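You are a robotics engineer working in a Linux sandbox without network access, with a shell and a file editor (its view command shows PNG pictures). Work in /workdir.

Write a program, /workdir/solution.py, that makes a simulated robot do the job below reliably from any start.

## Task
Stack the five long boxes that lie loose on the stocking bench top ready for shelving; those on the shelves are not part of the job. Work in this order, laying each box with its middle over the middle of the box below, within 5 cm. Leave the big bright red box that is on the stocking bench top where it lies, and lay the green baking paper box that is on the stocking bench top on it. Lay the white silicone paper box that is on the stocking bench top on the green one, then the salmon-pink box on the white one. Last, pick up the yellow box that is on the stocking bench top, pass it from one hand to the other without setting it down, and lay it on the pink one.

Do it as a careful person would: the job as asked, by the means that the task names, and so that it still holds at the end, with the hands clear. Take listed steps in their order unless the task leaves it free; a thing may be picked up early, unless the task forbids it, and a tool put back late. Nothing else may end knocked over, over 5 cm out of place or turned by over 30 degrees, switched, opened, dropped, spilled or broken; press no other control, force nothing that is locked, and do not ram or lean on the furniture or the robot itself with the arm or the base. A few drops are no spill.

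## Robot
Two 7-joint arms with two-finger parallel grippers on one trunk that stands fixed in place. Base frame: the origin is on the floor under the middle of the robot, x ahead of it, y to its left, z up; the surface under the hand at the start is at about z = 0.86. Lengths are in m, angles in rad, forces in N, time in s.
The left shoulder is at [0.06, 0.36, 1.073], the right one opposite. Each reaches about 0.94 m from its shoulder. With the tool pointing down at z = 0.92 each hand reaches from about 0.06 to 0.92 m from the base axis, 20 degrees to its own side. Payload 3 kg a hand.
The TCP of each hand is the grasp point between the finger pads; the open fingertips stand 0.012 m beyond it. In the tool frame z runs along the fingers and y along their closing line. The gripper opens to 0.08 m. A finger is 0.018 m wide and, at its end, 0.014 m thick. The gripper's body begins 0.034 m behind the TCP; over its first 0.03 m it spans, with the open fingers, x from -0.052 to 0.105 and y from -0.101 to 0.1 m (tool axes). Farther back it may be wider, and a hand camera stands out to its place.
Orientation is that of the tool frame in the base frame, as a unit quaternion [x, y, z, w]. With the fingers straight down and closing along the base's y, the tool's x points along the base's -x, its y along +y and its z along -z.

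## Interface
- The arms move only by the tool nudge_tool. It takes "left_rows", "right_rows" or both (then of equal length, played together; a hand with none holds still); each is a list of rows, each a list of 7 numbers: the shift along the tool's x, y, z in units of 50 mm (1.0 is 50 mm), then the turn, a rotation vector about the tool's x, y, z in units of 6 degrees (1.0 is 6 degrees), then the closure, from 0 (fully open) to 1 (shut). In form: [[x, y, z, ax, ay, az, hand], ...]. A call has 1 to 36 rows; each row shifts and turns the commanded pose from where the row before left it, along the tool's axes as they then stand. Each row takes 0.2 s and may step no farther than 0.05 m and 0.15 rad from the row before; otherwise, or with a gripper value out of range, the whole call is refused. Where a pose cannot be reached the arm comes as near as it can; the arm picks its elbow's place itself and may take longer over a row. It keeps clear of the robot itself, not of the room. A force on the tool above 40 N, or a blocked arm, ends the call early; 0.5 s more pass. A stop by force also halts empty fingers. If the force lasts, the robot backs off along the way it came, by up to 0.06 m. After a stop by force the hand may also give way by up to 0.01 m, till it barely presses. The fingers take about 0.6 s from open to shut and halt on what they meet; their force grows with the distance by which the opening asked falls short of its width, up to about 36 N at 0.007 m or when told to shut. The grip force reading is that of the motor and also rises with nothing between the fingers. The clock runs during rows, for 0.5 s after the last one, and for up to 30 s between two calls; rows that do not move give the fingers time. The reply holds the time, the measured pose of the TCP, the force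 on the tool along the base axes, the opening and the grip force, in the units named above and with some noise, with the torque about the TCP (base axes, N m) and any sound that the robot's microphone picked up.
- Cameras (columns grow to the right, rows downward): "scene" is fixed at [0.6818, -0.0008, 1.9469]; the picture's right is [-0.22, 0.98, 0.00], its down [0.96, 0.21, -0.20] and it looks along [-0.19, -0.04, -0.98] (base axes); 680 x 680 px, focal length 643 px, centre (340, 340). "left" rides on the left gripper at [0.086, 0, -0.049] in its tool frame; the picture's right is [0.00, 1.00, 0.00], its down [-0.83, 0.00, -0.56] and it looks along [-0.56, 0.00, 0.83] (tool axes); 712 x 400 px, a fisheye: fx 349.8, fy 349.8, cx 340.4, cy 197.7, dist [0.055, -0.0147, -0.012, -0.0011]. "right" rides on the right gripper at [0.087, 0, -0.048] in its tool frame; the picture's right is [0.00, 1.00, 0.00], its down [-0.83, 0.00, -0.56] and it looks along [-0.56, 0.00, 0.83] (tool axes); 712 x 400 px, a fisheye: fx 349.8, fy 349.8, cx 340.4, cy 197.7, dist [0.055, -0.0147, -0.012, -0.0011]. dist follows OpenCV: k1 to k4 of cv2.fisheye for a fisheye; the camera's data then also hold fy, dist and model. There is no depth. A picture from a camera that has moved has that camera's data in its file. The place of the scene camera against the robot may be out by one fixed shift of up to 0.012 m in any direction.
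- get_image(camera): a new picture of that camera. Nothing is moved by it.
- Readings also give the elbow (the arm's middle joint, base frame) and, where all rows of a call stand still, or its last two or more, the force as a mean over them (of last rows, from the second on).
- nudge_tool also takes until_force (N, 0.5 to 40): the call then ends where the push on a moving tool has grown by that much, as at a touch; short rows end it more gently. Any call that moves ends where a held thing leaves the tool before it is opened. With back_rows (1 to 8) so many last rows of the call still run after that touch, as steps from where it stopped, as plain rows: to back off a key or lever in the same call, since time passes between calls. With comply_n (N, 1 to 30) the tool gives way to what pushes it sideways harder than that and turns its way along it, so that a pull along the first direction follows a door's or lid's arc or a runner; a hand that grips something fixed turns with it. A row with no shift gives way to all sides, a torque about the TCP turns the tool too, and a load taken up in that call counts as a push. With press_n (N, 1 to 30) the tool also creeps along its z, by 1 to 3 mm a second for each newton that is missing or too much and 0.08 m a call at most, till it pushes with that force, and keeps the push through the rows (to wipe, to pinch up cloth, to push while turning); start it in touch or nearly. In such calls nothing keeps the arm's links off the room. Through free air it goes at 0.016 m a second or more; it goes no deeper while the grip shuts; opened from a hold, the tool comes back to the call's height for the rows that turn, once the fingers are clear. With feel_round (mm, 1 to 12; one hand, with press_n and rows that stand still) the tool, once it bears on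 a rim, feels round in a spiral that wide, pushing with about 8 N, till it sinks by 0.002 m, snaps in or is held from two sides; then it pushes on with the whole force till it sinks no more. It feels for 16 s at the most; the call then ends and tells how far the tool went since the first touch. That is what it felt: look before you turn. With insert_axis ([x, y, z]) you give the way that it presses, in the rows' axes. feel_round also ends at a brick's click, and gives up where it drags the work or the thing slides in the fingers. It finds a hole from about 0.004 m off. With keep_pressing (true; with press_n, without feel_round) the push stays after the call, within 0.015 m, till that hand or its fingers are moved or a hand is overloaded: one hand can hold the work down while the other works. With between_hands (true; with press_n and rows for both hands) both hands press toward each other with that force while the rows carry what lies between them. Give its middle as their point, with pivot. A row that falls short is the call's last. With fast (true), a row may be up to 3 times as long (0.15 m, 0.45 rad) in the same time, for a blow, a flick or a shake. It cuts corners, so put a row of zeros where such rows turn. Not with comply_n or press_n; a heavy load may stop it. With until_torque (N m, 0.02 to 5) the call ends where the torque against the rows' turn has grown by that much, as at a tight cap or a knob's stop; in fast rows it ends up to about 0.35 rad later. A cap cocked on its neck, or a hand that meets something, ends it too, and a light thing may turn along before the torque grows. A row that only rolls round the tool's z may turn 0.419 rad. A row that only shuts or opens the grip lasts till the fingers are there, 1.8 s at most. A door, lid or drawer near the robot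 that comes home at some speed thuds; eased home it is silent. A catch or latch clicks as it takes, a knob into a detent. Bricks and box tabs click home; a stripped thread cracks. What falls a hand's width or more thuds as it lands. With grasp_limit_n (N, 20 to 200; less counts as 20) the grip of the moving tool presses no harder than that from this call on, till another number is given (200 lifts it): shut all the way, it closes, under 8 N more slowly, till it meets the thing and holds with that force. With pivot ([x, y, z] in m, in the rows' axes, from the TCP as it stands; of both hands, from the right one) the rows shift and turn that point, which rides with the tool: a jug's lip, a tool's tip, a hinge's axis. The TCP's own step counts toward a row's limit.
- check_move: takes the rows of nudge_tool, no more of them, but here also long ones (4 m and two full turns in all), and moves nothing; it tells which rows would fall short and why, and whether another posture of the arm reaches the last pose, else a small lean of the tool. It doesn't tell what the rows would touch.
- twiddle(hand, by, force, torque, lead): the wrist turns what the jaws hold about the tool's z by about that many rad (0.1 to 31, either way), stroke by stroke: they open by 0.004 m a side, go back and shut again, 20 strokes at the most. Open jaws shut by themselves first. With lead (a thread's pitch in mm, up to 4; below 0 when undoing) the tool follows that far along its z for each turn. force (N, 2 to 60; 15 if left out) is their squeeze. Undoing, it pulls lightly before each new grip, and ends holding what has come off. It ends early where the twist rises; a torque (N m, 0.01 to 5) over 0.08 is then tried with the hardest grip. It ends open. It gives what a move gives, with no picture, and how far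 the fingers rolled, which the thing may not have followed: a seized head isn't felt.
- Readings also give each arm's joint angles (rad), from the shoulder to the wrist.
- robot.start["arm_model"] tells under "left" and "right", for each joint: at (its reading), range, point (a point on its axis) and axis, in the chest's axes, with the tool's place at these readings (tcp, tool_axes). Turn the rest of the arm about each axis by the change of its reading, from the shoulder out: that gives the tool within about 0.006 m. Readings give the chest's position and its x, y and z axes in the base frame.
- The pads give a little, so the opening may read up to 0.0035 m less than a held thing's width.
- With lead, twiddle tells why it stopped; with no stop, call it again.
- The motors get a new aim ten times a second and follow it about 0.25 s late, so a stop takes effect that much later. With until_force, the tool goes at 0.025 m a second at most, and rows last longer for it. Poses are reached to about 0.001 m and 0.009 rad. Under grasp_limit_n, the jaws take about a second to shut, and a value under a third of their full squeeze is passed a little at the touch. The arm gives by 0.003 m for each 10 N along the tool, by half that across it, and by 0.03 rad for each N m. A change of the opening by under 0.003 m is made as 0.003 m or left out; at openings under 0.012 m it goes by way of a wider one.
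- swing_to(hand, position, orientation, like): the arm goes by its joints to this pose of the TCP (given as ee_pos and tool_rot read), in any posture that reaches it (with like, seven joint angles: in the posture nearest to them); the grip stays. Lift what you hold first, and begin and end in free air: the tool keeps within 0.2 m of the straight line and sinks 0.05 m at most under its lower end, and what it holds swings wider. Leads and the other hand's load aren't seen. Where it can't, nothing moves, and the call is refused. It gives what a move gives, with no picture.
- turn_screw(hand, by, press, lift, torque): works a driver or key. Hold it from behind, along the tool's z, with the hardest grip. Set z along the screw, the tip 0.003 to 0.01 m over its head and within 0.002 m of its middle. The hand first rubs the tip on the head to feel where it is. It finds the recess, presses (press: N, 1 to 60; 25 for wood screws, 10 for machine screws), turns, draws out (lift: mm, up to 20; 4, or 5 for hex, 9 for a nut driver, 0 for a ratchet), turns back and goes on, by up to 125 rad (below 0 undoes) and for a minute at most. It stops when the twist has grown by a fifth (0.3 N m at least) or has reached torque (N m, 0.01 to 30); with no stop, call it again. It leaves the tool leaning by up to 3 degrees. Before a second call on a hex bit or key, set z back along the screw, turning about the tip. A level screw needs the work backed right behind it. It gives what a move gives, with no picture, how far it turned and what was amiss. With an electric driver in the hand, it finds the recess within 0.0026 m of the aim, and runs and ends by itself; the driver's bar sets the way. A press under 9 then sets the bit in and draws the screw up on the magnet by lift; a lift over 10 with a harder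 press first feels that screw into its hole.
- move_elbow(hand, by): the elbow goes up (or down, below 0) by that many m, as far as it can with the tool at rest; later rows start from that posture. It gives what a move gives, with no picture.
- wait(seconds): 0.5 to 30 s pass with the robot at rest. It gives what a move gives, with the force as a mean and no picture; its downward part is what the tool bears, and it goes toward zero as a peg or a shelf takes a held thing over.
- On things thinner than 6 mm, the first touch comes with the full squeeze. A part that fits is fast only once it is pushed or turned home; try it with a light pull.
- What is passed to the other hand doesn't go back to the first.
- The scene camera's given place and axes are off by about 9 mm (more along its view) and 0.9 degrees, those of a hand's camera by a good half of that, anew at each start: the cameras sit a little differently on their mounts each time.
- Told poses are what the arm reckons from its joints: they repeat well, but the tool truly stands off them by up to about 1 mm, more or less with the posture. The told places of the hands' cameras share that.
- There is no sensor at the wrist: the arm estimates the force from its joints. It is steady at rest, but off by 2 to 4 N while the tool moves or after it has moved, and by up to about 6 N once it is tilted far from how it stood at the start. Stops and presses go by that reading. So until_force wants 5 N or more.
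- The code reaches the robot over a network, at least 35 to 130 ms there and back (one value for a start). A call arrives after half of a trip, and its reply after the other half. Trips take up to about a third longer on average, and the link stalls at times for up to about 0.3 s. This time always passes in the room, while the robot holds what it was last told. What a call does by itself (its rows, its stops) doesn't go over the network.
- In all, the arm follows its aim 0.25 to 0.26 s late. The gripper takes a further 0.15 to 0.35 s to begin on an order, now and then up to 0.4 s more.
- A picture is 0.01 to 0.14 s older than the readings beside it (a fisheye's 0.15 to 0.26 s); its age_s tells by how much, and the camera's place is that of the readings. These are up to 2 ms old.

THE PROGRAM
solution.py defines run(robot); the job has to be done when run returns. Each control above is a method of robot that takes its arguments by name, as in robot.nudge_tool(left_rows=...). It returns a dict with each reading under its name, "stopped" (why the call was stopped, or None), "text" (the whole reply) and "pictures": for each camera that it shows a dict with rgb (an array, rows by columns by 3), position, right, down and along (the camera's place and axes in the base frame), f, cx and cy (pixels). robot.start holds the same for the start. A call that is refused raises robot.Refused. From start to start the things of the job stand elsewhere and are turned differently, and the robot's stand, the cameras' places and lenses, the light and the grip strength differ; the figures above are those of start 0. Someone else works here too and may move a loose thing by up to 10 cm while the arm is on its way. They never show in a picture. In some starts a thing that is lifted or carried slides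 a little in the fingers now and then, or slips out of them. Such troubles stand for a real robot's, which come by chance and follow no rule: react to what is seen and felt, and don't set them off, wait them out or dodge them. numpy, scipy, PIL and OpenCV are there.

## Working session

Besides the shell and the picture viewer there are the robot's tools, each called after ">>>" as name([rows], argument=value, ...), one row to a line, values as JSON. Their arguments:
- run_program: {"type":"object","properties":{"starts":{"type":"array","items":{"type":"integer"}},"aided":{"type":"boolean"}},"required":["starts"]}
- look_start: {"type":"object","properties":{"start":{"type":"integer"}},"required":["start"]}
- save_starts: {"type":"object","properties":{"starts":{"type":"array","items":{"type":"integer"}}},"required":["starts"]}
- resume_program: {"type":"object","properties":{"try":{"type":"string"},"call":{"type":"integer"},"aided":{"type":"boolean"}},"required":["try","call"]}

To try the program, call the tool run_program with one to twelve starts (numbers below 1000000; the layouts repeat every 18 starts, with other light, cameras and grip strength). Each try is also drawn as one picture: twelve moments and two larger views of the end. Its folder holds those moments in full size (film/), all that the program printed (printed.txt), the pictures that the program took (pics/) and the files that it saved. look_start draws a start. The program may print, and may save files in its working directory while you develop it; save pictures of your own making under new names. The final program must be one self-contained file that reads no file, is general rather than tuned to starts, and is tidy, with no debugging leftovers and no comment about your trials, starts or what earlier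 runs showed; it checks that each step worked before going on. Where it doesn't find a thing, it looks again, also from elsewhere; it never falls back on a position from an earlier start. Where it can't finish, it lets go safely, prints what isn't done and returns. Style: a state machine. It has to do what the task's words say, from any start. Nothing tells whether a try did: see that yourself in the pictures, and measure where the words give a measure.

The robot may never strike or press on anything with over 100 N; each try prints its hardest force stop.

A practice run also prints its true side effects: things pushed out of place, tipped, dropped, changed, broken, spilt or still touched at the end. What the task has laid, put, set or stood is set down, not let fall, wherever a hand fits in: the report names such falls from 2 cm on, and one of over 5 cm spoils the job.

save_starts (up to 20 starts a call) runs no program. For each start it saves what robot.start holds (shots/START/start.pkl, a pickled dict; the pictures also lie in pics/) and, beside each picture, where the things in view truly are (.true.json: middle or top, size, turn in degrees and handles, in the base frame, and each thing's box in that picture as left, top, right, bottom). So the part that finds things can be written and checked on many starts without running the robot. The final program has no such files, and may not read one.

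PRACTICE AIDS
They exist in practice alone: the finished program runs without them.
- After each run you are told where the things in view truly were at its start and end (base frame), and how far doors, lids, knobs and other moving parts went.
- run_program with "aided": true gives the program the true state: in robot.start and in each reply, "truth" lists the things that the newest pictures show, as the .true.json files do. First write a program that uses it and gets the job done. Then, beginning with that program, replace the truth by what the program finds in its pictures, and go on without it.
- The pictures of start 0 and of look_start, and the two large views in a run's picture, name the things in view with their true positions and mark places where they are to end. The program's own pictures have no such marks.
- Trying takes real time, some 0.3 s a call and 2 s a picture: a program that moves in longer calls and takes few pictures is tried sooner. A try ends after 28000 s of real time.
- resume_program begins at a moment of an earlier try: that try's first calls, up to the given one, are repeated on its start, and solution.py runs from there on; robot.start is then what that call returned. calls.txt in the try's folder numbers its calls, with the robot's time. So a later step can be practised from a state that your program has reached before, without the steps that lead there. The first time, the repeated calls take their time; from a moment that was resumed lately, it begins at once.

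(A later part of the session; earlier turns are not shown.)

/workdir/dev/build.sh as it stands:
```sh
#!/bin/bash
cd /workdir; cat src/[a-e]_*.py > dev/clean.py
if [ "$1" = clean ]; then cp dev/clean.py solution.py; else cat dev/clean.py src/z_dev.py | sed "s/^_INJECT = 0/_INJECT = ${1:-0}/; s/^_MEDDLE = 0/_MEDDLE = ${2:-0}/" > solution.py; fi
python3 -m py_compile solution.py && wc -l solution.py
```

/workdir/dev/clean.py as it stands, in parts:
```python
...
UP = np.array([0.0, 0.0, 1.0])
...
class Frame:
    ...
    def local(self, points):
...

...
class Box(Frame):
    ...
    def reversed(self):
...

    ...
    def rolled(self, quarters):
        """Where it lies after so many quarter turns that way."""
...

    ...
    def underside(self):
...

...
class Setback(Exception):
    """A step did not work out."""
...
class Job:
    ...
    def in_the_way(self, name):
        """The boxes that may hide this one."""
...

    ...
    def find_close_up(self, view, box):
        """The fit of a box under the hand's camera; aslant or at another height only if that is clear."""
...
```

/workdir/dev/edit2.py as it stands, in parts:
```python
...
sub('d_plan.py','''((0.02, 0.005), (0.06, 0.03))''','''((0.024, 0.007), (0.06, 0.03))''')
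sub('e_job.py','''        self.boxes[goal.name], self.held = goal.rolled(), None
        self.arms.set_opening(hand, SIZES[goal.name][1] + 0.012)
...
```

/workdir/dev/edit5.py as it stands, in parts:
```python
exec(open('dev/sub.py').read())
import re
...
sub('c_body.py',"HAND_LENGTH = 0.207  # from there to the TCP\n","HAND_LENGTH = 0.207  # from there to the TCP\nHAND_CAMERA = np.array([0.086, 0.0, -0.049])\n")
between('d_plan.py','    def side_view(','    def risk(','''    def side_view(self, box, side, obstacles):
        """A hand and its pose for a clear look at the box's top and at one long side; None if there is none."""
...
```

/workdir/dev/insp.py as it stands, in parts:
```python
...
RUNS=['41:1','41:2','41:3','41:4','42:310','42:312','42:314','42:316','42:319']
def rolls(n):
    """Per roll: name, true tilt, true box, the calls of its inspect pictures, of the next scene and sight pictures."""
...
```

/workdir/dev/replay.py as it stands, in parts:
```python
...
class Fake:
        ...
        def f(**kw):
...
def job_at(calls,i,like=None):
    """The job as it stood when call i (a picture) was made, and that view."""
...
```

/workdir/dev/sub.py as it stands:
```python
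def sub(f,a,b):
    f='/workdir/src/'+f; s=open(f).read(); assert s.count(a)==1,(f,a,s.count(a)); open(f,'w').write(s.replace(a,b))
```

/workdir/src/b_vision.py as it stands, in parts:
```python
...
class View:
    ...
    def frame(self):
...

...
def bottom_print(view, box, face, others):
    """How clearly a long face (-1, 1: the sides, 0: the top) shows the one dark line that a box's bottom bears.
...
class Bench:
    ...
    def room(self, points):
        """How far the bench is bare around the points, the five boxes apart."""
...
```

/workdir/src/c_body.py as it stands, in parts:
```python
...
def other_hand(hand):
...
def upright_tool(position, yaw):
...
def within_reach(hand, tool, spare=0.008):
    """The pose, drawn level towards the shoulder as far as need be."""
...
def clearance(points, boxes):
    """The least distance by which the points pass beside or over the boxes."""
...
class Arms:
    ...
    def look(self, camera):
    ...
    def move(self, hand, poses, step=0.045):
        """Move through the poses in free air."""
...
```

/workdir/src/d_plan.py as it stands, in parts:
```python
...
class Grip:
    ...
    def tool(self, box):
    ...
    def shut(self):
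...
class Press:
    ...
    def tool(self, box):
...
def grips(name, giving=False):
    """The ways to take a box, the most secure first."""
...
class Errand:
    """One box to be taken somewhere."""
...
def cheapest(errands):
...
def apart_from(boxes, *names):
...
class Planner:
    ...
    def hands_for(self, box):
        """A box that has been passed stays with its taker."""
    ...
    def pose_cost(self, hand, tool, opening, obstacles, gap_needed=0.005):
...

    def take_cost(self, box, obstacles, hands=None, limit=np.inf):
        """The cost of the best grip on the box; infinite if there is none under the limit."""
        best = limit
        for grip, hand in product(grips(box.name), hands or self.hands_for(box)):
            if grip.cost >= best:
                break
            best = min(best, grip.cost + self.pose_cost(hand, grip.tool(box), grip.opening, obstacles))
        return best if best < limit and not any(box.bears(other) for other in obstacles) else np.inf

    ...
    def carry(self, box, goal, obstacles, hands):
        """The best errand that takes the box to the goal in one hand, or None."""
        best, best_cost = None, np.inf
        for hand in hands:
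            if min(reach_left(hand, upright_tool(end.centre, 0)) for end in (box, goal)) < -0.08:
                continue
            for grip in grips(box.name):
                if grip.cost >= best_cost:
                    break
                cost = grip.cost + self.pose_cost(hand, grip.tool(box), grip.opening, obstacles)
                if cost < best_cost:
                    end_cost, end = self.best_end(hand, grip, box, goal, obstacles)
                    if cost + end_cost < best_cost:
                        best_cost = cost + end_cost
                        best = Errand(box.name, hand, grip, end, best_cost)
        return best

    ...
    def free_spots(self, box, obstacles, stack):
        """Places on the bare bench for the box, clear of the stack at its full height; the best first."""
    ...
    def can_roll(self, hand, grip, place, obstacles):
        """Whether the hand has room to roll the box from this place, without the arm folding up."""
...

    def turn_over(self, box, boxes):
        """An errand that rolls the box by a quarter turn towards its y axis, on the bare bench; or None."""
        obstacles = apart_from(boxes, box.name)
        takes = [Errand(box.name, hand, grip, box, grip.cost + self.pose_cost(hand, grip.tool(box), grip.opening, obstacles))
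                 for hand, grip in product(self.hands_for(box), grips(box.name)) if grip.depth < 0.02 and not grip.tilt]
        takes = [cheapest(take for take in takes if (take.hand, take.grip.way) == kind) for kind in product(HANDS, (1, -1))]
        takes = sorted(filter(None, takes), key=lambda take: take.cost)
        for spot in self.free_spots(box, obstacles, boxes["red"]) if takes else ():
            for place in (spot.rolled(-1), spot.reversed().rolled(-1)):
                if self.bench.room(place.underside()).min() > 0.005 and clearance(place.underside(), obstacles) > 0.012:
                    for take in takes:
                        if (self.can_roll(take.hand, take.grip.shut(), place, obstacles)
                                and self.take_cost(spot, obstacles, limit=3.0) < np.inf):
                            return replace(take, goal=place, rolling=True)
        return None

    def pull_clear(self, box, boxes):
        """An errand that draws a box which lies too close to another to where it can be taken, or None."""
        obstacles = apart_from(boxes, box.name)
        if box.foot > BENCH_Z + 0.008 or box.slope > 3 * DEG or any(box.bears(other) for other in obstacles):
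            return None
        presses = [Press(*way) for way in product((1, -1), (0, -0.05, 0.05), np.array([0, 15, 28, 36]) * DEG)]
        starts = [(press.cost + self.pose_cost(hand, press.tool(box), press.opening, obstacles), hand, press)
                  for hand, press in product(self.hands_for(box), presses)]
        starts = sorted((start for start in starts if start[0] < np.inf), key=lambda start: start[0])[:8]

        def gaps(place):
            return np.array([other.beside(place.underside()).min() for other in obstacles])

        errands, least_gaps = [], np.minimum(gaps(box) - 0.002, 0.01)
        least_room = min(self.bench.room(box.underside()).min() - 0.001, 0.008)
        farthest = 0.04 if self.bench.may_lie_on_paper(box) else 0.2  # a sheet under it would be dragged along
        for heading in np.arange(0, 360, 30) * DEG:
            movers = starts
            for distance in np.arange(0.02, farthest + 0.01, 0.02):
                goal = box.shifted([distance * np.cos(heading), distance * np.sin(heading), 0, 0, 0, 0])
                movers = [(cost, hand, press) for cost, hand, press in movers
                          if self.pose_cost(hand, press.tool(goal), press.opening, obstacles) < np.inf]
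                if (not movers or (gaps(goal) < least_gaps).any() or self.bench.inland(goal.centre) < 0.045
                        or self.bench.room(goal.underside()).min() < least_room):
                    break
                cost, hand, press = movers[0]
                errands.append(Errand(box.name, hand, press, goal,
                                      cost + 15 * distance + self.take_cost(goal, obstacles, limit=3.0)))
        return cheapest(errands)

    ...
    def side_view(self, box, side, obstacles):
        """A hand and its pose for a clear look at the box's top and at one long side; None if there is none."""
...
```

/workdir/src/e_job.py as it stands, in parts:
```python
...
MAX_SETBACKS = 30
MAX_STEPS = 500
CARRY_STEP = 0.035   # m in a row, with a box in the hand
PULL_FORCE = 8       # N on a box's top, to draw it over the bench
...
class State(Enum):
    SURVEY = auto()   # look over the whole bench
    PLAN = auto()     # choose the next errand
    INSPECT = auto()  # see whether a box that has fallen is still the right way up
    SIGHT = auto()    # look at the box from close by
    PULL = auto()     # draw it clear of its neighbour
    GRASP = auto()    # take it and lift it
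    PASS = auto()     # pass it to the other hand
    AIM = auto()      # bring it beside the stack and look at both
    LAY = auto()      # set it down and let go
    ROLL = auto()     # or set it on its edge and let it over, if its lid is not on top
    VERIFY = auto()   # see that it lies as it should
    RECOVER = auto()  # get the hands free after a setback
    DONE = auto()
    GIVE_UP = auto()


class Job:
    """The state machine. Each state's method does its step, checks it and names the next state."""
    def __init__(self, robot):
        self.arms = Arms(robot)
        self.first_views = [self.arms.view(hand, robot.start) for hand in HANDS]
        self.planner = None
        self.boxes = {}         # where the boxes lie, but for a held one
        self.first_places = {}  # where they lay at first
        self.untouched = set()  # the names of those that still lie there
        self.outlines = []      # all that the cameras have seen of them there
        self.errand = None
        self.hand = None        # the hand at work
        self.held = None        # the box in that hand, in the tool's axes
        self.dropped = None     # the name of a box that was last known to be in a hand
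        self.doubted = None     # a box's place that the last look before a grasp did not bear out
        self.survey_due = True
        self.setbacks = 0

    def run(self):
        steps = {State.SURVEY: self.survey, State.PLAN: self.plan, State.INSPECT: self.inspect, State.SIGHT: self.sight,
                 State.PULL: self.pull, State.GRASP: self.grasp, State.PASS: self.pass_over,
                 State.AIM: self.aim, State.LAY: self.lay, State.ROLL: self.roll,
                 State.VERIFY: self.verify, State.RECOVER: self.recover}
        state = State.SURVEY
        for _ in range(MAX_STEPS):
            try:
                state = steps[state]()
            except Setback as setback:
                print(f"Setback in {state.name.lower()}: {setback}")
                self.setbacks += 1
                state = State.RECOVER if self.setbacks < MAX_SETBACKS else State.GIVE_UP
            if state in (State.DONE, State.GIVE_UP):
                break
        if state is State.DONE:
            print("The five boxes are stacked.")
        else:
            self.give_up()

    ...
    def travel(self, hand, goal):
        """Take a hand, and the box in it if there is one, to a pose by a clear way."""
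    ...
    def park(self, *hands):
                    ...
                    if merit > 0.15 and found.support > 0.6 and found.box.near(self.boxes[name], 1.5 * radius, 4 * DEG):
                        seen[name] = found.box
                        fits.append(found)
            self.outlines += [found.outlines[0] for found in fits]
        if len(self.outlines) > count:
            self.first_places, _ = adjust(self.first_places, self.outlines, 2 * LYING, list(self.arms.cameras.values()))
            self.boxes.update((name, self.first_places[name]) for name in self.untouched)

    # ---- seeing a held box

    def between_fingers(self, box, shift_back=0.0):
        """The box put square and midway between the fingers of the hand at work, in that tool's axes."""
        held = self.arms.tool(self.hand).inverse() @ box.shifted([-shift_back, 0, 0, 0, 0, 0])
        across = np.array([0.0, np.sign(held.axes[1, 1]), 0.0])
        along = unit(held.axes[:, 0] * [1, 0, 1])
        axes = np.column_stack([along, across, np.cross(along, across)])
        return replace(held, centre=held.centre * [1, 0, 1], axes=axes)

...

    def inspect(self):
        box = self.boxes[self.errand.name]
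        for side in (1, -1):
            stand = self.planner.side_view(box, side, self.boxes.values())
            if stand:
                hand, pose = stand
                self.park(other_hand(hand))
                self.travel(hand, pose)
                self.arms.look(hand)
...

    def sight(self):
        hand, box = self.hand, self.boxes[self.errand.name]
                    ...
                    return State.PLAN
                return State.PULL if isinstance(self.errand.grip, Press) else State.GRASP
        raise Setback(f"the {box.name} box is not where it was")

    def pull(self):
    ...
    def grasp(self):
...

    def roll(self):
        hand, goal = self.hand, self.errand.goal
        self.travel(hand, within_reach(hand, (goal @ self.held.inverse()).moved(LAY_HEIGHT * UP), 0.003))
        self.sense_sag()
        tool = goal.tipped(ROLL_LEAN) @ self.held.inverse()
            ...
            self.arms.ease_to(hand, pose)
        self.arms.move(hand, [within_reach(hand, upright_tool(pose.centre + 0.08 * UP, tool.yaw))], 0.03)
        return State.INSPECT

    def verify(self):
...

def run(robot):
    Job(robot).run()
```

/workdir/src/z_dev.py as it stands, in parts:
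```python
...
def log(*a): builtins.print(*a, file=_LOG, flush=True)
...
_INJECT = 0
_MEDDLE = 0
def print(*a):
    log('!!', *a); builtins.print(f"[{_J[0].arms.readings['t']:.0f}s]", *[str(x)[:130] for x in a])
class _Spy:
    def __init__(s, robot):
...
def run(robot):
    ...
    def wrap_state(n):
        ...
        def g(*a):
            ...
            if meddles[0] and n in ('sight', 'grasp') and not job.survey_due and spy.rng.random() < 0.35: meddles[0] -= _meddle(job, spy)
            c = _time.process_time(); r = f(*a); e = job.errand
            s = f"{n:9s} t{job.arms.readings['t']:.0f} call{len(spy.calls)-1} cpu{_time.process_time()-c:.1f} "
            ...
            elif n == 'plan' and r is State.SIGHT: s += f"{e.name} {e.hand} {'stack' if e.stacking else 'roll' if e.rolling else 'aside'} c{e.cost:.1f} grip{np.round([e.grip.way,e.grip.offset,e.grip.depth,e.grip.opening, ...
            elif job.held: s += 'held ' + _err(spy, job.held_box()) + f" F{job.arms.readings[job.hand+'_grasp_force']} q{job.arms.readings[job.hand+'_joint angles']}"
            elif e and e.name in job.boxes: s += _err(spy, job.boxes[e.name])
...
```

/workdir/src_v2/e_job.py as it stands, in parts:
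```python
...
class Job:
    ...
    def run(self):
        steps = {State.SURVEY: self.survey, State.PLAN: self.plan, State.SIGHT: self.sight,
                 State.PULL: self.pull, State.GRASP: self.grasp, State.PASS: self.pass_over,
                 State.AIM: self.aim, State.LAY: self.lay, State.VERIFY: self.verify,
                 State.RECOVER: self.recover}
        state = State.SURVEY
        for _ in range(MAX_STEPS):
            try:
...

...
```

```bash
cd /workdir; cat > dev/t_insp4.py <<'E'
import sys; sys.path.insert(0,'dev')
from insp import *
from collections import defaultdict
R=defaultdict(list); miss=[]
for n in RUNS:
    for c in rolls(n):
        name=c['name']; t=c['true']; tilt=c['tilt']; S=[]
        if c['sight']:
            job,v=job_at(c['calls'],c['sight']); f=job.find_close_up(v,c['guess'])
            e=f and np.round(t.local(f.box.centre)*1000)
            if not f or np.abs(e).max()>4: miss.append((n,c['sight'],name,tilt,e,f and round(f.support,2)))
            if f: t=f.box; R['sight top',tilt].append(bottom_print(v,t,0,job.in_the_way(name)))
        for i in c['inspect']:
            job,v=job_at(c['calls'],i); o=job.in_the_way(name); side=np.sign(t.local(v.frame()[0])[1])
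            R['top',tilt].append(bottom_print(v,t,0,o)); S.append(bottom_print(v,t,side,o))
        if tilt!=90: R['side',tilt]+=S
        elif len(S)==2: R['side','LOT'].append(max(S)); R['side','lid'].append(min(S))
for k,v in R.items(): v=np.round(np.sort(v),2); print(k,len(v),v[:4],v[-5:])
for m in miss: print(m)
E
python3 dev/t_insp4.py
```

```text
('sight top', 90) 43 [-0.08 -0.06 -0.05 -0.04] [0.02 0.03 0.03 0.03 0.04]
('top', 90) 85 [-0.08 -0.07 -0.06 -0.06] [0.04 0.04 0.04 0.05 0.05]
('side', 'LOT') 39 [0.16 0.16 0.17 0.17] [0.26 0.27 0.27 0.27 0.28]
('side', 'lid') 39 [-0.03 -0.02 -0.02 -0.02] [0.02 0.02 0.02 0.03 0.03]
('sight top', 180) 22 [0.03 0.06 0.07 0.08] [0.25 0.26 0.26 0.27 0.28]
('top', 180) 45 [0.2  0.2  0.21 0.21] [0.26 0.27 0.27 0.29 0.31]
('side', 180) 45 [-0.13 -0.13 -0.12 -0.1 ] [0.02 0.02 0.02 0.02 0.02]
('top', 0) 32 [-0.02 -0.01 -0.01 -0.01] [0.01 0.01 0.01 0.02 0.02]
('side', 0) 32 [-0.08 -0.05 -0.05 -0.04] [0.01 0.02 0.02 0.02 0.03]
('sight top', 0) 1 [0.] [0.]
('41:2', 74, 'yellow', 180, array([ 0., -9.,  0.]), np.float64(1.0))
('41:3', 76, 'yellow', 180, array([  0., -12.,   0.]), np.float64(1.0))
('41:4', 96, 'yellow', 180, array([-2., -6.,  0.]), np.float64(1.0))
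('42:316', 334, 'yellow', 180, array([ 1., -7.,  0.]), np.float64(1.0))
('42:319', 384, 'yellow', 180, array([-1., 12.,  0.]), np.float64(1.0))
```

```bash
cd /workdir; cat > dev/edit6.py <<'E'
exec(open('dev/sub.py').read())
def between(f,a,b,new):
    p='/workdir/src/'+f; s=open(p).read(); i=s.index(a); j=s.index(b,i); open(p,'w').write(s[:i]+new+s[j:])
between('d_plan.py','    def turn_over(','    def pull_clear(','''    def turn_over(self, box, boxes):
        """An errand that rolls the box by a quarter turn towards its y axis, on the bare bench; or None."""
        obstacles = apart_from(boxes, box.name)
        takes = []
        for hand, way in product(self.hands_for(box), (1, -1)):
            shallow = (grip for grip in grips(box.name) if grip.way == way and grip.depth < 0.02 and not grip.tilt)
            takes.append(cheapest(Errand(box.name, hand, grip, box, self.grip_cost(hand, grip, box, obstacles))
                                  for grip in shallow))
        takes = sorted(filter(None, takes), key=lambda take: take.cost)
        for spot in self.free_spots(box, obstacles, boxes["red"]) if takes else ():
            for place in (spot.rolled(-1), spot.reversed().rolled(-1)):
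                if self.bench.room(place.underside()).min() > 0.005 and clearance(place.underside(), obstacles) > 0.012:
                    for take in takes:
                        if (self.can_roll(take.hand, take.grip.shut(), place, obstacles)
                                and self.take_cost(spot, obstacles, limit=3.0) < np.inf):
                            return replace(take, goal=place, rolling=True)
        return None

''')
sub('d_plan.py','''    def take_cost(self, box, obstacles, hands=None''','''    def grip_cost(self, hand, grip, box, obstacles):
        return grip.cost + self.pose_cost(hand, grip.tool(box), grip.opening, obstacles)

    def take_cost(self, box, obstacles, hands=None''')
sub('d_plan.py','best = min(best, grip.cost + self.pose_cost(hand, grip.tool(box), grip.opening, obstacles))','best = min(best, self.grip_cost(hand, grip, box, obstacles))')
sub('d_plan.py','''                cost = grip.cost + self.pose_cost(hand, grip.tool(box), grip.opening, obstacles)
                if cost < best''','''                cost = self.grip_cost(hand, grip, box, obstacles)
                if cost < best''')
sub('d_plan.py','''            cost = grip.cost + self.pose_cost(hand, grip.tool(box), grip.opening, obstacles)
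            swing''','''            cost = self.grip_cost(hand, grip, box, obstacles)
            swing''')
sub('d_plan.py','''(press.cost + self.pose_cost(hand, press.tool(box), press.opening, obstacles), hand, press)''','''(self.grip_cost(hand, press, box, obstacles), hand, press)''')
between('e_job.py','    def inspect(','    def sight(','')
sub('e_job.py','''                return State.PULL if isinstance(self.errand.grip, Press) else State.GRASP
        raise Setback(f"the {box.name} box is not where it was")
''','''                if self.errand.stacking and box.name in self.fallen:
                    return State.INSPECT
                return State.PULL if isinstance(self.errand.grip, Press) else State.GRASP
        raise Setback(f"the {box.name} box is not where it was")

    def inspect(self):
        box = self.boxes[self.errand.name]
        side = self.side_of_bottom(box)
        if side:
            facing = box if side > 0 else box.reversed()
            for way in (facing, facing.reversed()) if self.rolls < MAX_ROLLS else ():
                errand = self.planner.turn_over(way, self.boxes)
                if errand:
                    self.boxes[box.name], self.errand, self.hand = way, errand, errand.hand
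                    return State.SIGHT
            print(f"Not done: the {box.name} box has rolled over and cannot be turned back.")
        self.fallen.discard(box.name)
        return State.SIGHT
''')
sub('e_job.py','''    # ---- seeing a held box
''','''    def side_of_bottom(self, box):
        """From which side (1 or -1) the box's bottom is to be seen, there or on top; None if from neither."""
        others = self.in_the_way(box.name)
        for side in (1, -1):
            stand = self.planner.side_view(box, side, others)
            if stand:
                hand, pose = stand
                self.park(other_hand(hand))
                self.travel(hand, pose)
                view = self.arms.look(hand)
                if max(bottom_print(view, box, face, others) for face in (side, 0)) > 0.1:
                    return side
        return None

    # ---- seeing a held box
''')
sub('e_job.py','''        self.arms.move(hand, [within_reach(hand, upright_tool(pose.centre + 0.08 * UP, tool.yaw))], 0.03)
        return State.INSPECT''','''        self.arms.move(hand, [within_reach(hand, upright_tool(pose.centre + 0.08 * UP, tool.yaw))], 0.03)
        return State.VERIFY''')
sub('e_job.py','''    def roll(self):
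        hand, goal = self.hand, self.errand.goal
''','''    def roll(self):
        hand, goal = self.hand, self.errand.goal
        self.rolls += 1
''')
sub('e_job.py','MAX_STEPS = 500\n','MAX_ROLLS = 10\nMAX_STEPS = 500\n')
sub('e_job.py','''        self.setbacks = 0
''','''        self.setbacks = 0
        self.rolls = 0
''')
sub('e_job.py','''        self.doubted = None ''','''        self.fallen = set()     # the names of those that have fallen, and may have rolled over
        self.doubted = None ''')
sub('e_job.py','''        self.dropped = None
        for name in ("red"''','''        self.fallen |= {self.dropped, *(box.name for box in pile[1:])} - {None, *self.boxes}
        self.dropped = None
        for name in ("red"''')
sub('e_job.py','''    INSPECT = auto()  # see whether a box that has fallen is still the right way up
    SIGHT = auto()    # look at the box from close by
''','''    SIGHT = auto()    # look at the box from close by
    INSPECT = auto()  # if it has fallen, see whether it is still the right way up
''')
between('e_job.py','        steps = {State.SURVEY','        state = State.SURVEY','''        steps = {State.SURVEY: self.survey, State.PLAN: self.plan, State.SIGHT: self.sight,
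                 State.INSPECT: self.inspect, State.PULL: self.pull, State.GRASP: self.grasp,
                 State.PASS: self.pass_over, State.AIM: self.aim, State.LAY: self.lay, State.ROLL: self.roll,
                 State.VERIFY: self.verify, State.RECOVER: self.recover}
''')
E
python3 dev/edit6.py; dev/build.sh; grep -n "fallen" src/*.py
```

```text
1979 solution.py
src/d_plan.py:450:            fallen = Box.flat(place.name, place.centre, place.yaw)
src/d_plan.py:455:                    + 0.08 * min(self.take_cost(fallen, obstacles, limit=5.0), 7.0)
src/e_job.py:19:    INSPECT = auto()  # if it has fallen, see whether it is still the right way up
src/e_job.py:47:        self.fallen = set()     # the names of those that have fallen, and may have rolled over
src/e_job.py:321:        self.fallen |= {self.dropped, *(box.name for box in pile[1:])} - {None, *self.boxes}
src/e_job.py:373:                if self.errand.stacking and box.name in self.fallen:
src/e_job.py:389:        self.fallen.discard(box.name)
```

```bash
cd /workdir; cat > dev/edit7.py <<'E'
exec(open('dev/sub.py').read())
sub('e_job.py','''        self.fallen |= {self.dropped, *(box.name for box in pile[1:])} - {None, *self.boxes}
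''','''        self.fallen |= {self.dropped} | {box.name for box in pile} - set(self.boxes)
''')
sub('z_dev.py','_MEDDLE = 0\n','_MEDDLE = 0\n_UPSET = 0\n')
sub('z_dev.py','def run(robot):\n    meddles = [_MEDDLE]\n','''def _upset(job, spy):
    import copy
    rng = spy.rng; twin = Job.__new__(Job); name = job.errand.name
    twin.__dict__.update({k: v for k, v in job.__dict__.items() if not callable(v)})
    twin.boxes = dict(job.boxes); twin.untouched = set(); twin.fallen = set(); twin.planner = copy.copy(job.planner); twin.planner.failed = []
    if rng.random() < 0.5: twin.boxes[name] = twin.boxes[name].reversed()
    done = 0; spy.state = 'staging'
    for _ in range(1 + (rng.random() < 0.25)):
        twin.errand = twin.planner.turn_over(twin.boxes[name], twin.boxes)
        if not twin.errand: break
        twin.hand = twin.errand.hand
        try:
            if twin.sight() is State.GRASP and twin.grasp() is State.ROLL: twin.roll(); twin.verify(); done += 1
        except Setback as e:
            log('!! staging fell short', e); job.held, job.hand = twin.held, twin.hand; done += 1; break
    if done:
        log(f'   FELL staged {name} x{done} call {len(spy.calls) - 1}', {a: b for a, b in (spy.truth.get(name) or {}).items() if a in ('centre', 'yaw', 'tilt')})
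        job.boxes.pop(name); job.dropped = name
    return done
def run(robot):
    meddles = [_MEDDLE]; upsets = [_UPSET]
''')
sub('z_dev.py','''            c = _time.process_time(); r = f(*a)''','''            if upsets[0] and n == 'sight' and job.errand.stacking and job.errand.name not in job.__dict__.setdefault('asked', set()):
                job.asked.add(job.errand.name)
                if spy.rng.random() < {'pink': 0.9}.get(job.errand.name, 0.4) and _upset(job, spy):
                    upsets[0] -= 1; raise Setback('staged')
                spy.state = n
            c = _time.process_time(); r = f(*a)''')
sub('z_dev.py','''            elif job.held: s +=''','''            elif n == 'inspect': s += f"{e.name} FELL? tilt {(spy.truth.get(e.name) or {}).get('tilt')} -> {'roll %s by %s' % (np.round(e.goal.centre[:2], 2), e.hand) if e.rolling else 'stack'} {_P}"; _P.clear()
            elif job.held: s +=''')
sub('z_dev.py','class _Spy:','''_P = []; _bp = bottom_print
def bottom_print(view, box, face, others):
    v = _bp(view, box, face, others); _P.append((face, round(float(v), 2))); return v
class _Spy:''')
E
python3 dev/edit7.py; sed -i 's|s/^_MEDDLE = 0/_MEDDLE = ${2:-0}/|s/^_MEDDLE = 0/_MEDDLE = ${2:-0}/; s/^_UPSET = 0/_UPSET = ${3:-0}/|' dev/build.sh; dev/build.sh 0 0 0; grep -n "^_UPSET" solution.py
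```

```text
2008 solution.py
1890:_UPSET = 0
```

>>> run_program(starts=[410])

```text
start 410: the program ran to its end; ended at 278 s after 162 calls; force stops 0; side effects: none; picture: runs/045_start410/film.png
truly, at the start (base frame, m): baking paper box middle [0.536, -0.255, 0.889], turned -89.0 degrees; zip bag box middle [0.702, -0.31, 0.891], turned 82.0 degrees; silicone paper box middle [0.862, -0.361, 0.885], turned -84.0 degrees; kitchen foil box middle [0.805, 0.13, 0.888], turned -90.0 degrees; cling film box middle [0.685, 0.194, 0.885], turned 88.0 degrees; front carton flap middle [0.944, 0.105, 1.007], turned to 128.0 degrees (shut 0.0, open 150.0)
truly, at the end (base frame, m): baking paper box middle [0.704, -0.309, 0.95], turned -98.0 degrees; zip bag box middle [0.702, -0.31, 0.891], turned 82.0 degrees; silicone paper box middle [0.704, -0.31, 1.004], turned -98.0 degrees; kitchen foil box middle [0.704, -0.31, 1.057], turned -98.0 degrees; cling film box middle [0.706, -0.308, 1.109], turned 82.0 degrees; sponge middle [0.57, 0.6, 0.876]; ink pad middle [0.57, 0.45, 0.868], turned -90.0 degrees
truly, parts that move: front carton flap turns from 0 (shut) to 150 (open) degrees: 128 at the start, 128 to 128 on the way, 128 at the end; right cupboard door turns from 0 (shut) to 105 (open) degrees: 0 at the start, 0 to 0 on the way, 0 at the end; right carton flap turns from 0 (shut) to 150 (open) degrees: 112 at the start, 112 to 112 on the way, 112 at the end; left carton flap turns from 0 (shut) to 150 (open) degrees: 108 at the start, 108 to 108 on the way, 108 at the end; clear key slides from 0 (shut) to 4 (open) mm: -0 at the start, -0 to -0 on the way, -0 at the end; print key slides from 0 (shut) to 4 (open) mm: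 -0 at the start, -0 to -0 on the way, -0 at the end; station power switch turns from -12 (shut) to 12 (open) degrees: 12 at the start, 12 to 12 on the way, 12 at the end
[132s] Setback in grasp: the pink box sat badly in the fingers
[193s] Setback in pass: the left hand did not get there: stopped in row 6 (left hand): the held thing left the tool; the commanded pose i
[278s] The five boxes are stacked.
```

```bash
cd /workdir; cut -c1-220 runs/045_start410/log.txt | tail -42; dev/build.sh 0 0 2
```

```text
plan      t73 call47 cpu0.5 pink left aside c0.7 grip[1.0, 0.0, 0.023, 0.08, 0.0, 0.0] goal [0.56  0.    0.888] 90 meet None
sight     t81 call50 cpu0.7 p(0.806,0.128,0.887,90,0.0)
grasp     t91 call57 cpu0.6 held p(0.806,0.133,0.915,90,0.3) F18.2 q[0.538, 0.993, -0.438, 0.983, 0.391, 1.234, -1.419]
   stop call 61 stopped in row 7 (left hand): the force on the tool changed by as much as was asked; the c at [0.5595, -0.0049, 0.8953] F [-1.0, 1.7, -2.5]
lay       t104 call63 cpu0.3 p(0.560,0.000,0.887,90,0.0)
verify    t106 call65 cpu0.1 p(0.561,-0.002,0.887,90,0.0)
plan      t106 call65 cpu0.0 pink right stack c0.3 grip[-1.0, 0.0, 0.023, 0.08, 0.0, 0.0] goal [ 0.704 -0.311  1.058] 82 meet None
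sight     t114 call68 cpu0.6 p(0.560,-0.001,0.887,90,0.0)
   stop call 76 stopped in row 3 (right hand): the force on the tool changed by as much as was asked; the  at [0.5598, -0.0001, 0.9222] F [-0.3, 0.4, -3.4]
   stop call 77 stopped in row 4 (right hand): the force on the tool changed by as much as was asked; the  at [0.5601, -0.0, 0.9222] F [0.0, 0.4, -2.7]
   stop call 78 stopped in row 4 (right hand): the force on the tool changed by as much as was asked; the  at [0.5602, 0.0001, 0.9222] F [0.0, 0.3, -3.0]
!! Setback in grasp: the pink box sat badly in the fingers
recover   t135 call82 cpu0.0 p(0.560,-0.000,0.887,90,0.2)
survey    t139 call84 cpu1.3 r(0.704,-0.311,0.891,82,0.0) g(0.705,-0.309,0.951,-98,0.0) w(0.704,-0.311,1.005,-98,0.0) y(0.686,0.194,0.885,-92,0.0) p(0.562,-0.000,0.887,90,0.0) cam {'scene': [-3.8, 7.6, 6.8, -0.4, 0.4, -0
plan      t139 call84 cpu0.0 pink right stack c0.3 grip[-1.0, 0.0, 0.023, 0.08, 0.0, 0.0] goal [ 0.704 -0.311  1.058] 82 meet None
sight     t145 call86 cpu0.2 p(0.561,-0.001,0.887,90,0.0)
grasp     t155 call93 cpu0.3 held p(0.560,-0.000,0.917,90,0.2) F18.1 q[0.459, 0.382, 0.175, 1.958, -0.089, 0.806, -0.888]
aim       t159 call96 cpu0.5 held p(0.545,-0.289,1.099,82,0.2) F18.1 q[0.143, -0.194, 0.002, 2.201, 0.007, 1.134, -1.283]
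   stop call 100 stopped in row 9 (right hand): the force on the tool changed by as much as was asked; the  at [0.7045, -0.31, 1.0623] F [1.1, 1.9, -1.1]
lay       t172 call103 cpu0.4 p(0.704,-0.311,1.058,82,0.0)
verify    t174 call105 cpu0.1 p(0.705,-0.311,1.058,82,0.0)
plan      t174 call105 cpu0.1 yellow left stack c3.3 grip[-1.0, 0.047, 0.018, 0.08, 14.0, 0.0] goal [ 0.705 -0.311  1.11 ] -98 meet [0.62 0.12 0.96]
sight     t180 call108 cpu0.3 y(0.686,0.191,0.885,-92,0.0)
grasp     t191 call115 cpu0.5 held y(0.686,0.194,0.912,-92,0.3) F18.6 q[0.808, 0.586, -0.761, 1.838, 0.785, 0.995, -1.95]
   stop call 116 stopped in row 6 (left hand): the held thing left the tool; the commanded pose is now the  at [0.619, 0.1669, 0.9573] F [0.2, 1.1, 0.3]
!! Setback in pass: the left hand did not get there: stopped in row 6 (left hand): the held thing left the tool; the commanded pose is now the measured one
recover   t197 call118 cpu0.0 
survey    t201 call120 cpu1.1 r(0.704,-0.311,0.891,82,0.0) g(0.705,-0.309,0.951,-98,0.0) w(0.704,-0.311,1.005,-98,0.0) p(0.705,-0.311,1.058,82,0.0) y(0.647,0.151,0.885,-91,0.0) cam {'scene': [-3.8, 7.6, 6.8, -0.4, 0.4, -
plan      t201 call120 cpu0.1 yellow left stack c3.2 grip[-1.0, 0.047, 0.018, 0.08, 14.0, 0.0] goal [ 0.705 -0.311  1.11 ] -98 meet [0.62 0.12 0.96]
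sight     t206 call122 cpu0.3 y(0.647,0.148,0.885,-91,0.0)
inspect   t216 call126 cpu0.2 yellow FELL? tilt None -> stack [(1, -0.04), (0, 0.01), (-1, 0.01), (0, 0.01)]
sight     t220 call128 cpu0.2 y(0.647,0.149,0.885,-91,0.0)
grasp     t230 call135 cpu0.5 held y(0.648,0.150,0.914,-91,0.1) F18.2 q[0.855, 0.454, -0.675, 1.981, 0.703, 0.871, -1.838]
pass_over t255 call148 cpu0.2 held y(0.620,0.118,0.950,-90,0.8) F18.1 q[0.096, 0.644, 0.641, 1.635, -0.239, 0.841, -0.813]
aim       t261 call151 cpu0.7 held y(0.546,-0.288,1.151,-98,0.2) F18.6 q[-0.576, -0.309, 0.501, 2.14, 0.377, 1.283, -1.634]
   stop call 155 stopped in row 10 (right hand): the force on the tool changed by as much as was asked; the at [0.6998, -0.3517, 1.1125] F [-0.6, 0.3, -1.7]
lay       t273 call158 cpu0.3 y(0.705,-0.311,1.110,-98,0.0)
verify    t275 call160 cpu0.1 y(0.706,-0.311,1.110,-98,0.0)
plan      t275 call160 cpu0.0 y(0.706,-0.311,1.110,-98,0.0)
survey    t278 call162 cpu0.3 r(0.704,-0.311,0.891,82,0.0) g(0.705,-0.309,0.951,-98,0.0) w(0.704,-0.311,1.005,-98,0.0) p(0.705,-0.311,1.058,82,0.0) y(0.706,-0.311,1.110,-98,0.0) cam {'scene': [-3.8, 7.6, 6.8, -0.4, 0.4, 
plan      t278 call162 cpu0.0 y(0.706,-0.311,1.110,-98,0.0)
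!! The five boxes are stacked.
2008 solution.py
```

>>> run_program(starts=[300,301,302,303,304,305], aided=true)

```text
start 300: the program ran to its end; ended at 467 s after 264 calls; force stops 0; side effects: carton front was changed; picture: runs/046_start300/film.png
truly, at the start (base frame, m): baking paper box middle [0.407, -0.368, 0.889], turned 73.0 degrees; zip bag box middle [0.543, -0.29, 0.891], turned -90.0 degrees; silicone paper box middle [0.726, -0.367, 0.885], turned -85.0 degrees; kitchen foil box middle [0.655, 0.08, 0.888], turned -90.0 degrees; cling film box middle [0.434, 0.182, 0.885], turned 48.0 degrees; front carton flap middle [0.794, 0.055, 1.007], turned to 128.0 degrees (shut 0.0, open 150.0); delivery note middle [0.61, 0.27, 0.86], turned -94.0 degrees; rubber stamp middle [0.73, 0.265, 0.899], turned -82.0 degrees
truly, at the end (base frame, m): baking paper box middle [0.545, -0.288, 0.951], turned 89.0 degrees; zip bag box middle [0.543, -0.29, 0.891], turned -90.0 degrees; silicone paper box middle [0.544, -0.287, 1.004], turned -91.0 degrees; kitchen foil box middle [0.544, -0.285, 1.057], turned -91.0 degrees; cling film box middle [0.544, -0.285, 1.109], turned 89.0 degrees; sponge middle [0.42, 0.55, 0.876]; ink pad middle [0.42, 0.4, 0.868], turned -90.0 degrees; kitchen scale middle [0.655, 0.605, 0.869], turned 0.0 degrees
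truly, parts that move: front carton flap turns from 0 (shut) to 150 (open) degrees: 128 at the start, 114.5 to 128.1 on the way, 114.5 at the end; right carton flap turns from 0 (shut) to 150 (open) degrees: 112 at the start, 112 to 112 on the way, 112 at the end; left carton flap turns from 0 (shut) to 150 (open) degrees: 108 at the start, 108 to 108 on the way, 108 at the end; clear key slides from 0 (shut) to 4 (open) mm: -0 at the start, -0 to -0 on the way, -0 at the end; back carton flap turns from 0 (shut) to 150 (open) degrees: 102 at the start, 102 to 102 on the way, 102 at the end; print key slides from 0 (shut) to 4 (open) mm: -0 at the start, -0 to -0 on the way, -0 at the end; station power switch turns from -12 (shut) to 12 (open) degrees: 12 at the start, 12 to 12 on the way, 12 at the end
[48s] Setback in sight: staged
[240s] Setback in sight: staged
[467s] The five boxes are stacked.

start 301: the program ran to its end; ended at 543 s after 304 calls; force stops 0; side effects: none; picture: runs/046_start301/film.png
truly, at the start (base frame, m): baking paper box middle [0.51, -0.288, 0.889], turned -71.0 degrees; zip bag box middle [0.643, -0.14, 0.891], turned -90.0 degrees; silicone paper box middle [0.802, -0.197, 0.885], turned -117.0 degrees; kitchen foil box middle [0.755, 0.23, 0.888], turned -90.0 degrees; cling film box middle [0.59, 0.307, 0.885], turned -76.0 degrees; front carton flap middle [0.894, 0.205, 1.007], turned to 128.0 degrees (shut 0.0, open 150.0); delivery note middle [0.71, 0.42, 0.86], turned -94.0 degrees
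truly, at the end (base frame, m): baking paper box middle [0.641, -0.14, 0.951], turned -90.0 degrees; zip bag box middle [0.643, -0.14, 0.891], turned -90.0 degrees; silicone paper box middle [0.64, -0.141, 1.004], turned -90.0 degrees; kitchen foil box middle [0.637, -0.141, 1.057], turned -90.0 degrees; cling film box middle [0.637, -0.14, 1.109], turned -89.0 degrees; ink pad middle [0.52, 0.55, 0.868], turned -90.0 degrees; sponge middle [0.52, 0.7, 0.876]
truly, parts that move: front carton flap turns from 0 (shut) to 150 (open) degrees: 128 at the start, 128 to 128 on the way, 128 at the end; right cupboard door turns from 0 (shut) to 105 (open) degrees: 0 at the start, 0 to 0 on the way, 0 at the end; right carton flap turns from 0 (shut) to 150 (open) degrees: 112 at the start, 112 to 112 on the way, 112 at the end; left carton flap turns from 0 (shut) to 150 (open) degrees: 108 at the start, 108 to 108 on the way, 108 at the end; clear key slides from 0 (shut) to 4 (open) mm: -0 at the start, -0 to -0 on the way, -0 at the end; left cupboard door turns from 0 (shut) to 105 (open) degrees: 0 at the start, 0 to 0 on the way, 0 at the end; print key slides from 0 (shut) to 4 (open) mm: -0 at the start, -0 to -0 on the way, -0 at the end; station power switch turns from -12 (shut) to 12 (open) degrees: 12 at the start, 12 to 12 on the way, 12 at the end
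[112s] Setback in sight: staged
[298s] Setback in sight: staged
[327s] Setback in roll: the left hand did not get there: stopped in row 6 (left hand): the held thing left the tool; the commanded pose i
[366s] Setback in roll: the left hand did not get there: stopped in row 6 (left hand): the held thing left the tool; the commanded pose i
[543s] The five boxes are stacked.

start 302: the program ran to its end; ended at 358 s after 221 calls; force stops 0; side effects: none; picture: runs/046_start302/film.png
truly, at the start (base frame, m): baking paper box middle [0.536, -0.255, 0.889], turned -89.0 degrees; zip bag box middle [0.702, -0.31, 0.891], turned 82.0 degrees; silicone paper box middle [0.862, -0.361, 0.885], turned -84.0 degrees; kitchen foil box middle [0.805, 0.13, 0.888], turned -90.0 degrees; cling film box middle [0.685, 0.194, 0.885], turned 88.0 degrees; front carton flap middle [0.944, 0.105, 1.007], turned to 128.0 degrees (shut 0.0, open 150.0); delivery note middle [0.76, 0.32, 0.86], turned -94.0 degrees; ink pad middle [0.57, 0.45, 0.868], turned -90.0 degrees; rubber stamp middle [0.88, 0.315, 0.899], turned -82.0 degrees
truly, at the end (base frame, m): baking paper box middle [0.702, -0.31, 0.95], turned -98.0 degrees; zip bag box middle [0.702, -0.31, 0.891], turned 82.0 degrees; silicone paper box middle [0.699, -0.309, 1.004], turned -98.0 degrees; kitchen foil box middle [0.699, -0.308, 1.057], turned -98.0 degrees; cling film box middle [0.697, -0.305, 1.109], turned 82.0 degrees; sponge middle [0.57, 0.6, 0.876]; ink pad middle [0.57, 0.45, 0.868], turned -90.0 degrees
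truly, parts that move: front carton flap turns from 0 (shut) to 150 (open) degrees: 128 at the start, 128 to 128 on the way, 128 at the end; right cupboard door turns from 0 (shut) to 105 (open) degrees: 0 at the start, 0 to 0 on the way, 0 at the end; right carton flap turns from 0 (shut) to 150 (open) degrees: 112 at the start, 112 to 112 on the way, 112 at the end; left carton flap turns from 0 (shut) to 150 (open) degrees: 108 at the start, 108 to 108 on the way, 108 at the end; clear key slides from 0 (shut) to 4 (open) mm: -0 at the start, -0 to -0 on the way, -0 at the end; print key slides from 0 (shut) to 4 (open) mm: -0 at the start, -0 to -0 on the way, -0 at the end; station power switch turns from -12 (shut) to 12 (open) degrees: 12 at the start, 12 to 12 on the way, 12 at the end
[165s] Setback in sight: staged
[358s] The five boxes are stacked.

start 303: the program ran to its end; ended at 631 s after 343 calls; force stops 0; side effects: none; picture: runs/046_start303/film.png
truly, at the start (base frame, m): baking paper box middle [0.491, -0.325, 0.889], turned 86.0 degrees; zip bag box middle [0.658, -0.383, 0.891], turned -86.0 degrees; silicone paper box middle [0.749, -0.221, 0.885], turned 93.0 degrees; kitchen foil box middle [0.705, 0.13, 0.888], turned -90.0 degrees; cling film box middle [0.451, 0.153, 0.885], turned -99.0 degrees; front carton flap middle [0.844, 0.105, 1.007], turned to 128.0 degrees (shut 0.0, open 150.0); delivery note middle [0.66, 0.32, 0.86], turned -94.0 degrees
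truly, at the end (base frame, m): baking paper box middle [0.659, -0.383, 0.95], turned 94.0 degrees; zip bag box middle [0.658, -0.383, 0.891], turned -86.0 degrees; silicone paper box middle [0.659, -0.383, 1.004], turned 94.0 degrees; kitchen foil box middle [0.661, -0.382, 1.057], turned -86.0 degrees; cling film box middle [0.662, -0.381, 1.109], turned -86.0 degrees; sponge middle [0.47, 0.6, 0.876]; ink pad middle [0.47, 0.45, 0.868], turned -90.0 degrees
truly, parts that move: front carton flap turns from 0 (shut) to 150 (open) degrees: 128 at the start, 128 to 128 on the way, 128 at the end; right carton flap turns from 0 (shut) to 150 (open) degrees: 112 at the start, 112 to 112 on the way, 112 at the end; top bench drawer slides from 0 (shut) to 400 (open) mm: 0 at the start, 0 to 0 on the way, 0 at the end; clear key slides from 0 (shut) to 4 (open) mm: -0 at the start, -0 to -0 on the way, -0 at the end; left carton flap turns from 0 (shut) to 150 (open) degrees: 108 at the start, 108 to 108 on the way, 108 at the end
[87s] Setback in sight: staged
[226s] Setback in sight: staged
[259s] Setback in roll: the right hand did not get there: stopped in row 7 (right hand): the held thing left the tool; the commanded pose
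[357s] Setback in grasp: the white box sat badly in the fingers
[386s] Setback in lay: the right hand did not get there: stopped in row 7 (right hand): the held thing left the tool; the commanded pose 
[536s] Setback in aim: the right hand did not get there: stopped in row 5 (right hand): the held thing left the tool; the commanded pose 
[578s] Setback in aim: the right hand did not get there: stopped in row 22 (right hand): the held thing left the tool; the commanded pose
[631s] The five boxes are stacked.

start 304: the program ran to its end; ended at 295 s after 163 calls; force stops 0; side effects: none; picture: runs/046_start304/film.png
truly, at the start (base frame, m): baking paper box middle [0.41, -0.116, 0.889], turned -90.0 degrees; zip bag box middle [0.524, -0.139, 0.891], turned 99.0 degrees; silicone paper box middle [0.694, -0.262, 0.885], turned 74.0 degrees; kitchen foil box middle [0.655, 0.23, 0.888], turned -90.0 degrees; cling film box middle [0.445, 0.262, 0.885], turned -63.0 degrees; front carton flap middle [0.794, 0.205, 1.007], turned to 128.0 degrees (shut 0.0, open 150.0); right carton flap middle [0.905, 0.031, 1.01], turned to 112.0 degrees (shut 0.0, open 150.0); handle bag roll middle [0.879, 0.207, 0.935], turned -90.0 degrees; handle bag roll middle [0.852, 0.207, 0.89], turned -90.0 degrees; delivery note middle [0.61, 0.42, 0.86], turned -94.0 degrees; rubber stamp middle [0.73, 0.415, 0.899], turned -82.0 degrees; open carton middle [0.905, 0.205, 0.916], turned -90.0 degrees; handle bag roll middle [0.931, 0.205, 0.935], turned -90.0 degrees; left carton flap middle [0.905, 0.376, 1.011], turned to 108.0 degrees (shut 0.0, open 150.0)
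truly, at the end (base frame, m): baking paper box middle [0.524, -0.14, 0.951], turned -81.0 degrees; zip bag box middle [0.524, -0.139, 0.891], turned 99.0 degrees; silicone paper box middle [0.524, -0.141, 1.004], turned 99.0 degrees; kitchen foil box middle [0.526, -0.139, 1.057], turned -81.0 degrees; cling film box middle [0.528, -0.14, 1.109], turned -81.0 degrees; ink pad middle [0.42, 0.55, 0.868], turned -90.0 degrees; sponge middle [0.42, 0.7, 0.876]; delivery note middle [0.611, 0.42, 0.86], turned -94.0 degrees
truly, parts that move: front carton flap turns from 0 (shut) to 150 (open) degrees: 128 at the start, 128 to 128 on the way, 128 at the end; right carton flap turns from 0 (shut) to 150 (open) degrees: 112 at the start, 112 to 112 on the way, 112 at the end; left carton flap turns from 0 (shut) to 150 (open) degrees: 108 at the start, 108 to 108 on the way, 108 at the end; back carton flap turns from 0 (shut) to 150 (open) degrees: 102 at the start, 102 to 102 on the way, 102 at the end; clear key slides from 0 (shut) to 4 (open) mm: -0 at the start, -0 to -0 on the way, -0 at the end; print key slides from 0 (shut) to 4 (open) mm: -0 at the start, -0 to -0 on the way, -0 at the end; station power switch turns from -12 (shut) to 12 (open) degrees: 12 at the start, 12 to 12 on the way, 12 at the end; kitchen scale tare button slides from 0 (shut) to 2 (open) mm: -0 at the start, -0 to -0 on the way, -0 at the end
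[148s] Setback in sight: staged
[295s] The five boxes are stacked.

start 305: the program ran to its end; ended at 326 s after 186 calls; force stops 0; side effects: none; picture: runs/046_start305/film.png
truly, at the start (base frame, m): baking paper box middle [0.392, -0.181, 0.889], turned 79.0 degrees; zip bag box middle [0.587, -0.253, 0.891], turned 105.0 degrees; silicone paper box middle [0.74, -0.195, 0.885], turned -78.0 degrees; kitchen foil box middle [0.655, 0.23, 0.888], turned -90.0 degrees; cling film box middle [0.469, 0.269, 0.885], turned -79.0 degrees; front carton flap middle [0.794, 0.205, 1.007], turned to 128.0 degrees (shut 0.0, open 150.0); handle bag roll middle [0.879, 0.207, 0.935], turned -90.0 degrees; left carton flap middle [0.905, 0.376, 1.011], turned to 108.0 degrees (shut 0.0, open 150.0); rubber stamp middle [0.73, 0.415, 0.899], turned -82.0 degrees; handle bag roll middle [0.852, 0.207, 0.89], turned -90.0 degrees; right carton flap middle [0.905, 0.031, 1.01], turned to 112.0 degrees (shut 0.0, open 150.0); delivery note middle [0.61, 0.42, 0.86], turned -94.0 degrees; handle bag roll middle [0.931, 0.205, 0.935], turned -90.0 degrees; open carton middle [0.905, 0.205, 0.916], turned -90.0 degrees; handle bag roll middle [0.905, 0.205, 0.89], turned -90.0 degrees; back carton flap middle [1.0, 0.205, 1.016], turned to 102.0 degrees (shut 0.0, open 150.0)
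truly, at the end (base frame, m): baking paper box middle [0.587, -0.253, 0.95], turned 105.0 degrees; zip bag box middle [0.587, -0.253, 0.891], turned 105.0 degrees; silicone paper box middle [0.585, -0.252, 1.004], turned 105.0 degrees; kitchen foil box middle [0.581, -0.251, 1.056], turned -75.0 degrees; cling film box middle [0.581, -0.252, 1.109], turned -75.0 degrees; ink pad middle [0.42, 0.55, 0.868], turned -90.0 degrees; sponge middle [0.42, 0.7, 0.876]; delivery note middle [0.613, 0.419, 0.86], turned -94.0 degrees
truly, parts that move: front carton flap turns from 0 (shut) to 150 (open) degrees: 128 at the start, 128 to 128 on the way, 128 at the end; left carton flap turns from 0 (shut) to 150 (open) degrees: 108 at the start, 108 to 108 on the way, 108 at the end; right carton flap turns from 0 (shut) to 150 (open) degrees: 112 at the start, 112 to 112 on the way, 112 at the end; back carton flap turns from 0 (shut) to 150 (open) degrees: 102 at the start, 102 to 102 on the way, 102 at the end; clear key slides from 0 (shut) to 4 (open) mm: -0 at the start, -0 to -0 on the way, -0 at the end; print key slides from 0 (shut) to 4 (open) mm: -0 at the start, -0 to -0 on the way, -0 at the end; station power switch turns from -12 (shut) to 12 (open) degrees: 12 at the start, 12 to 12 on the way, 12 at the end
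[86s] Setback in sight: staged
[210s] Setback in sight: staged
[326s] The five boxes are stacked.
```

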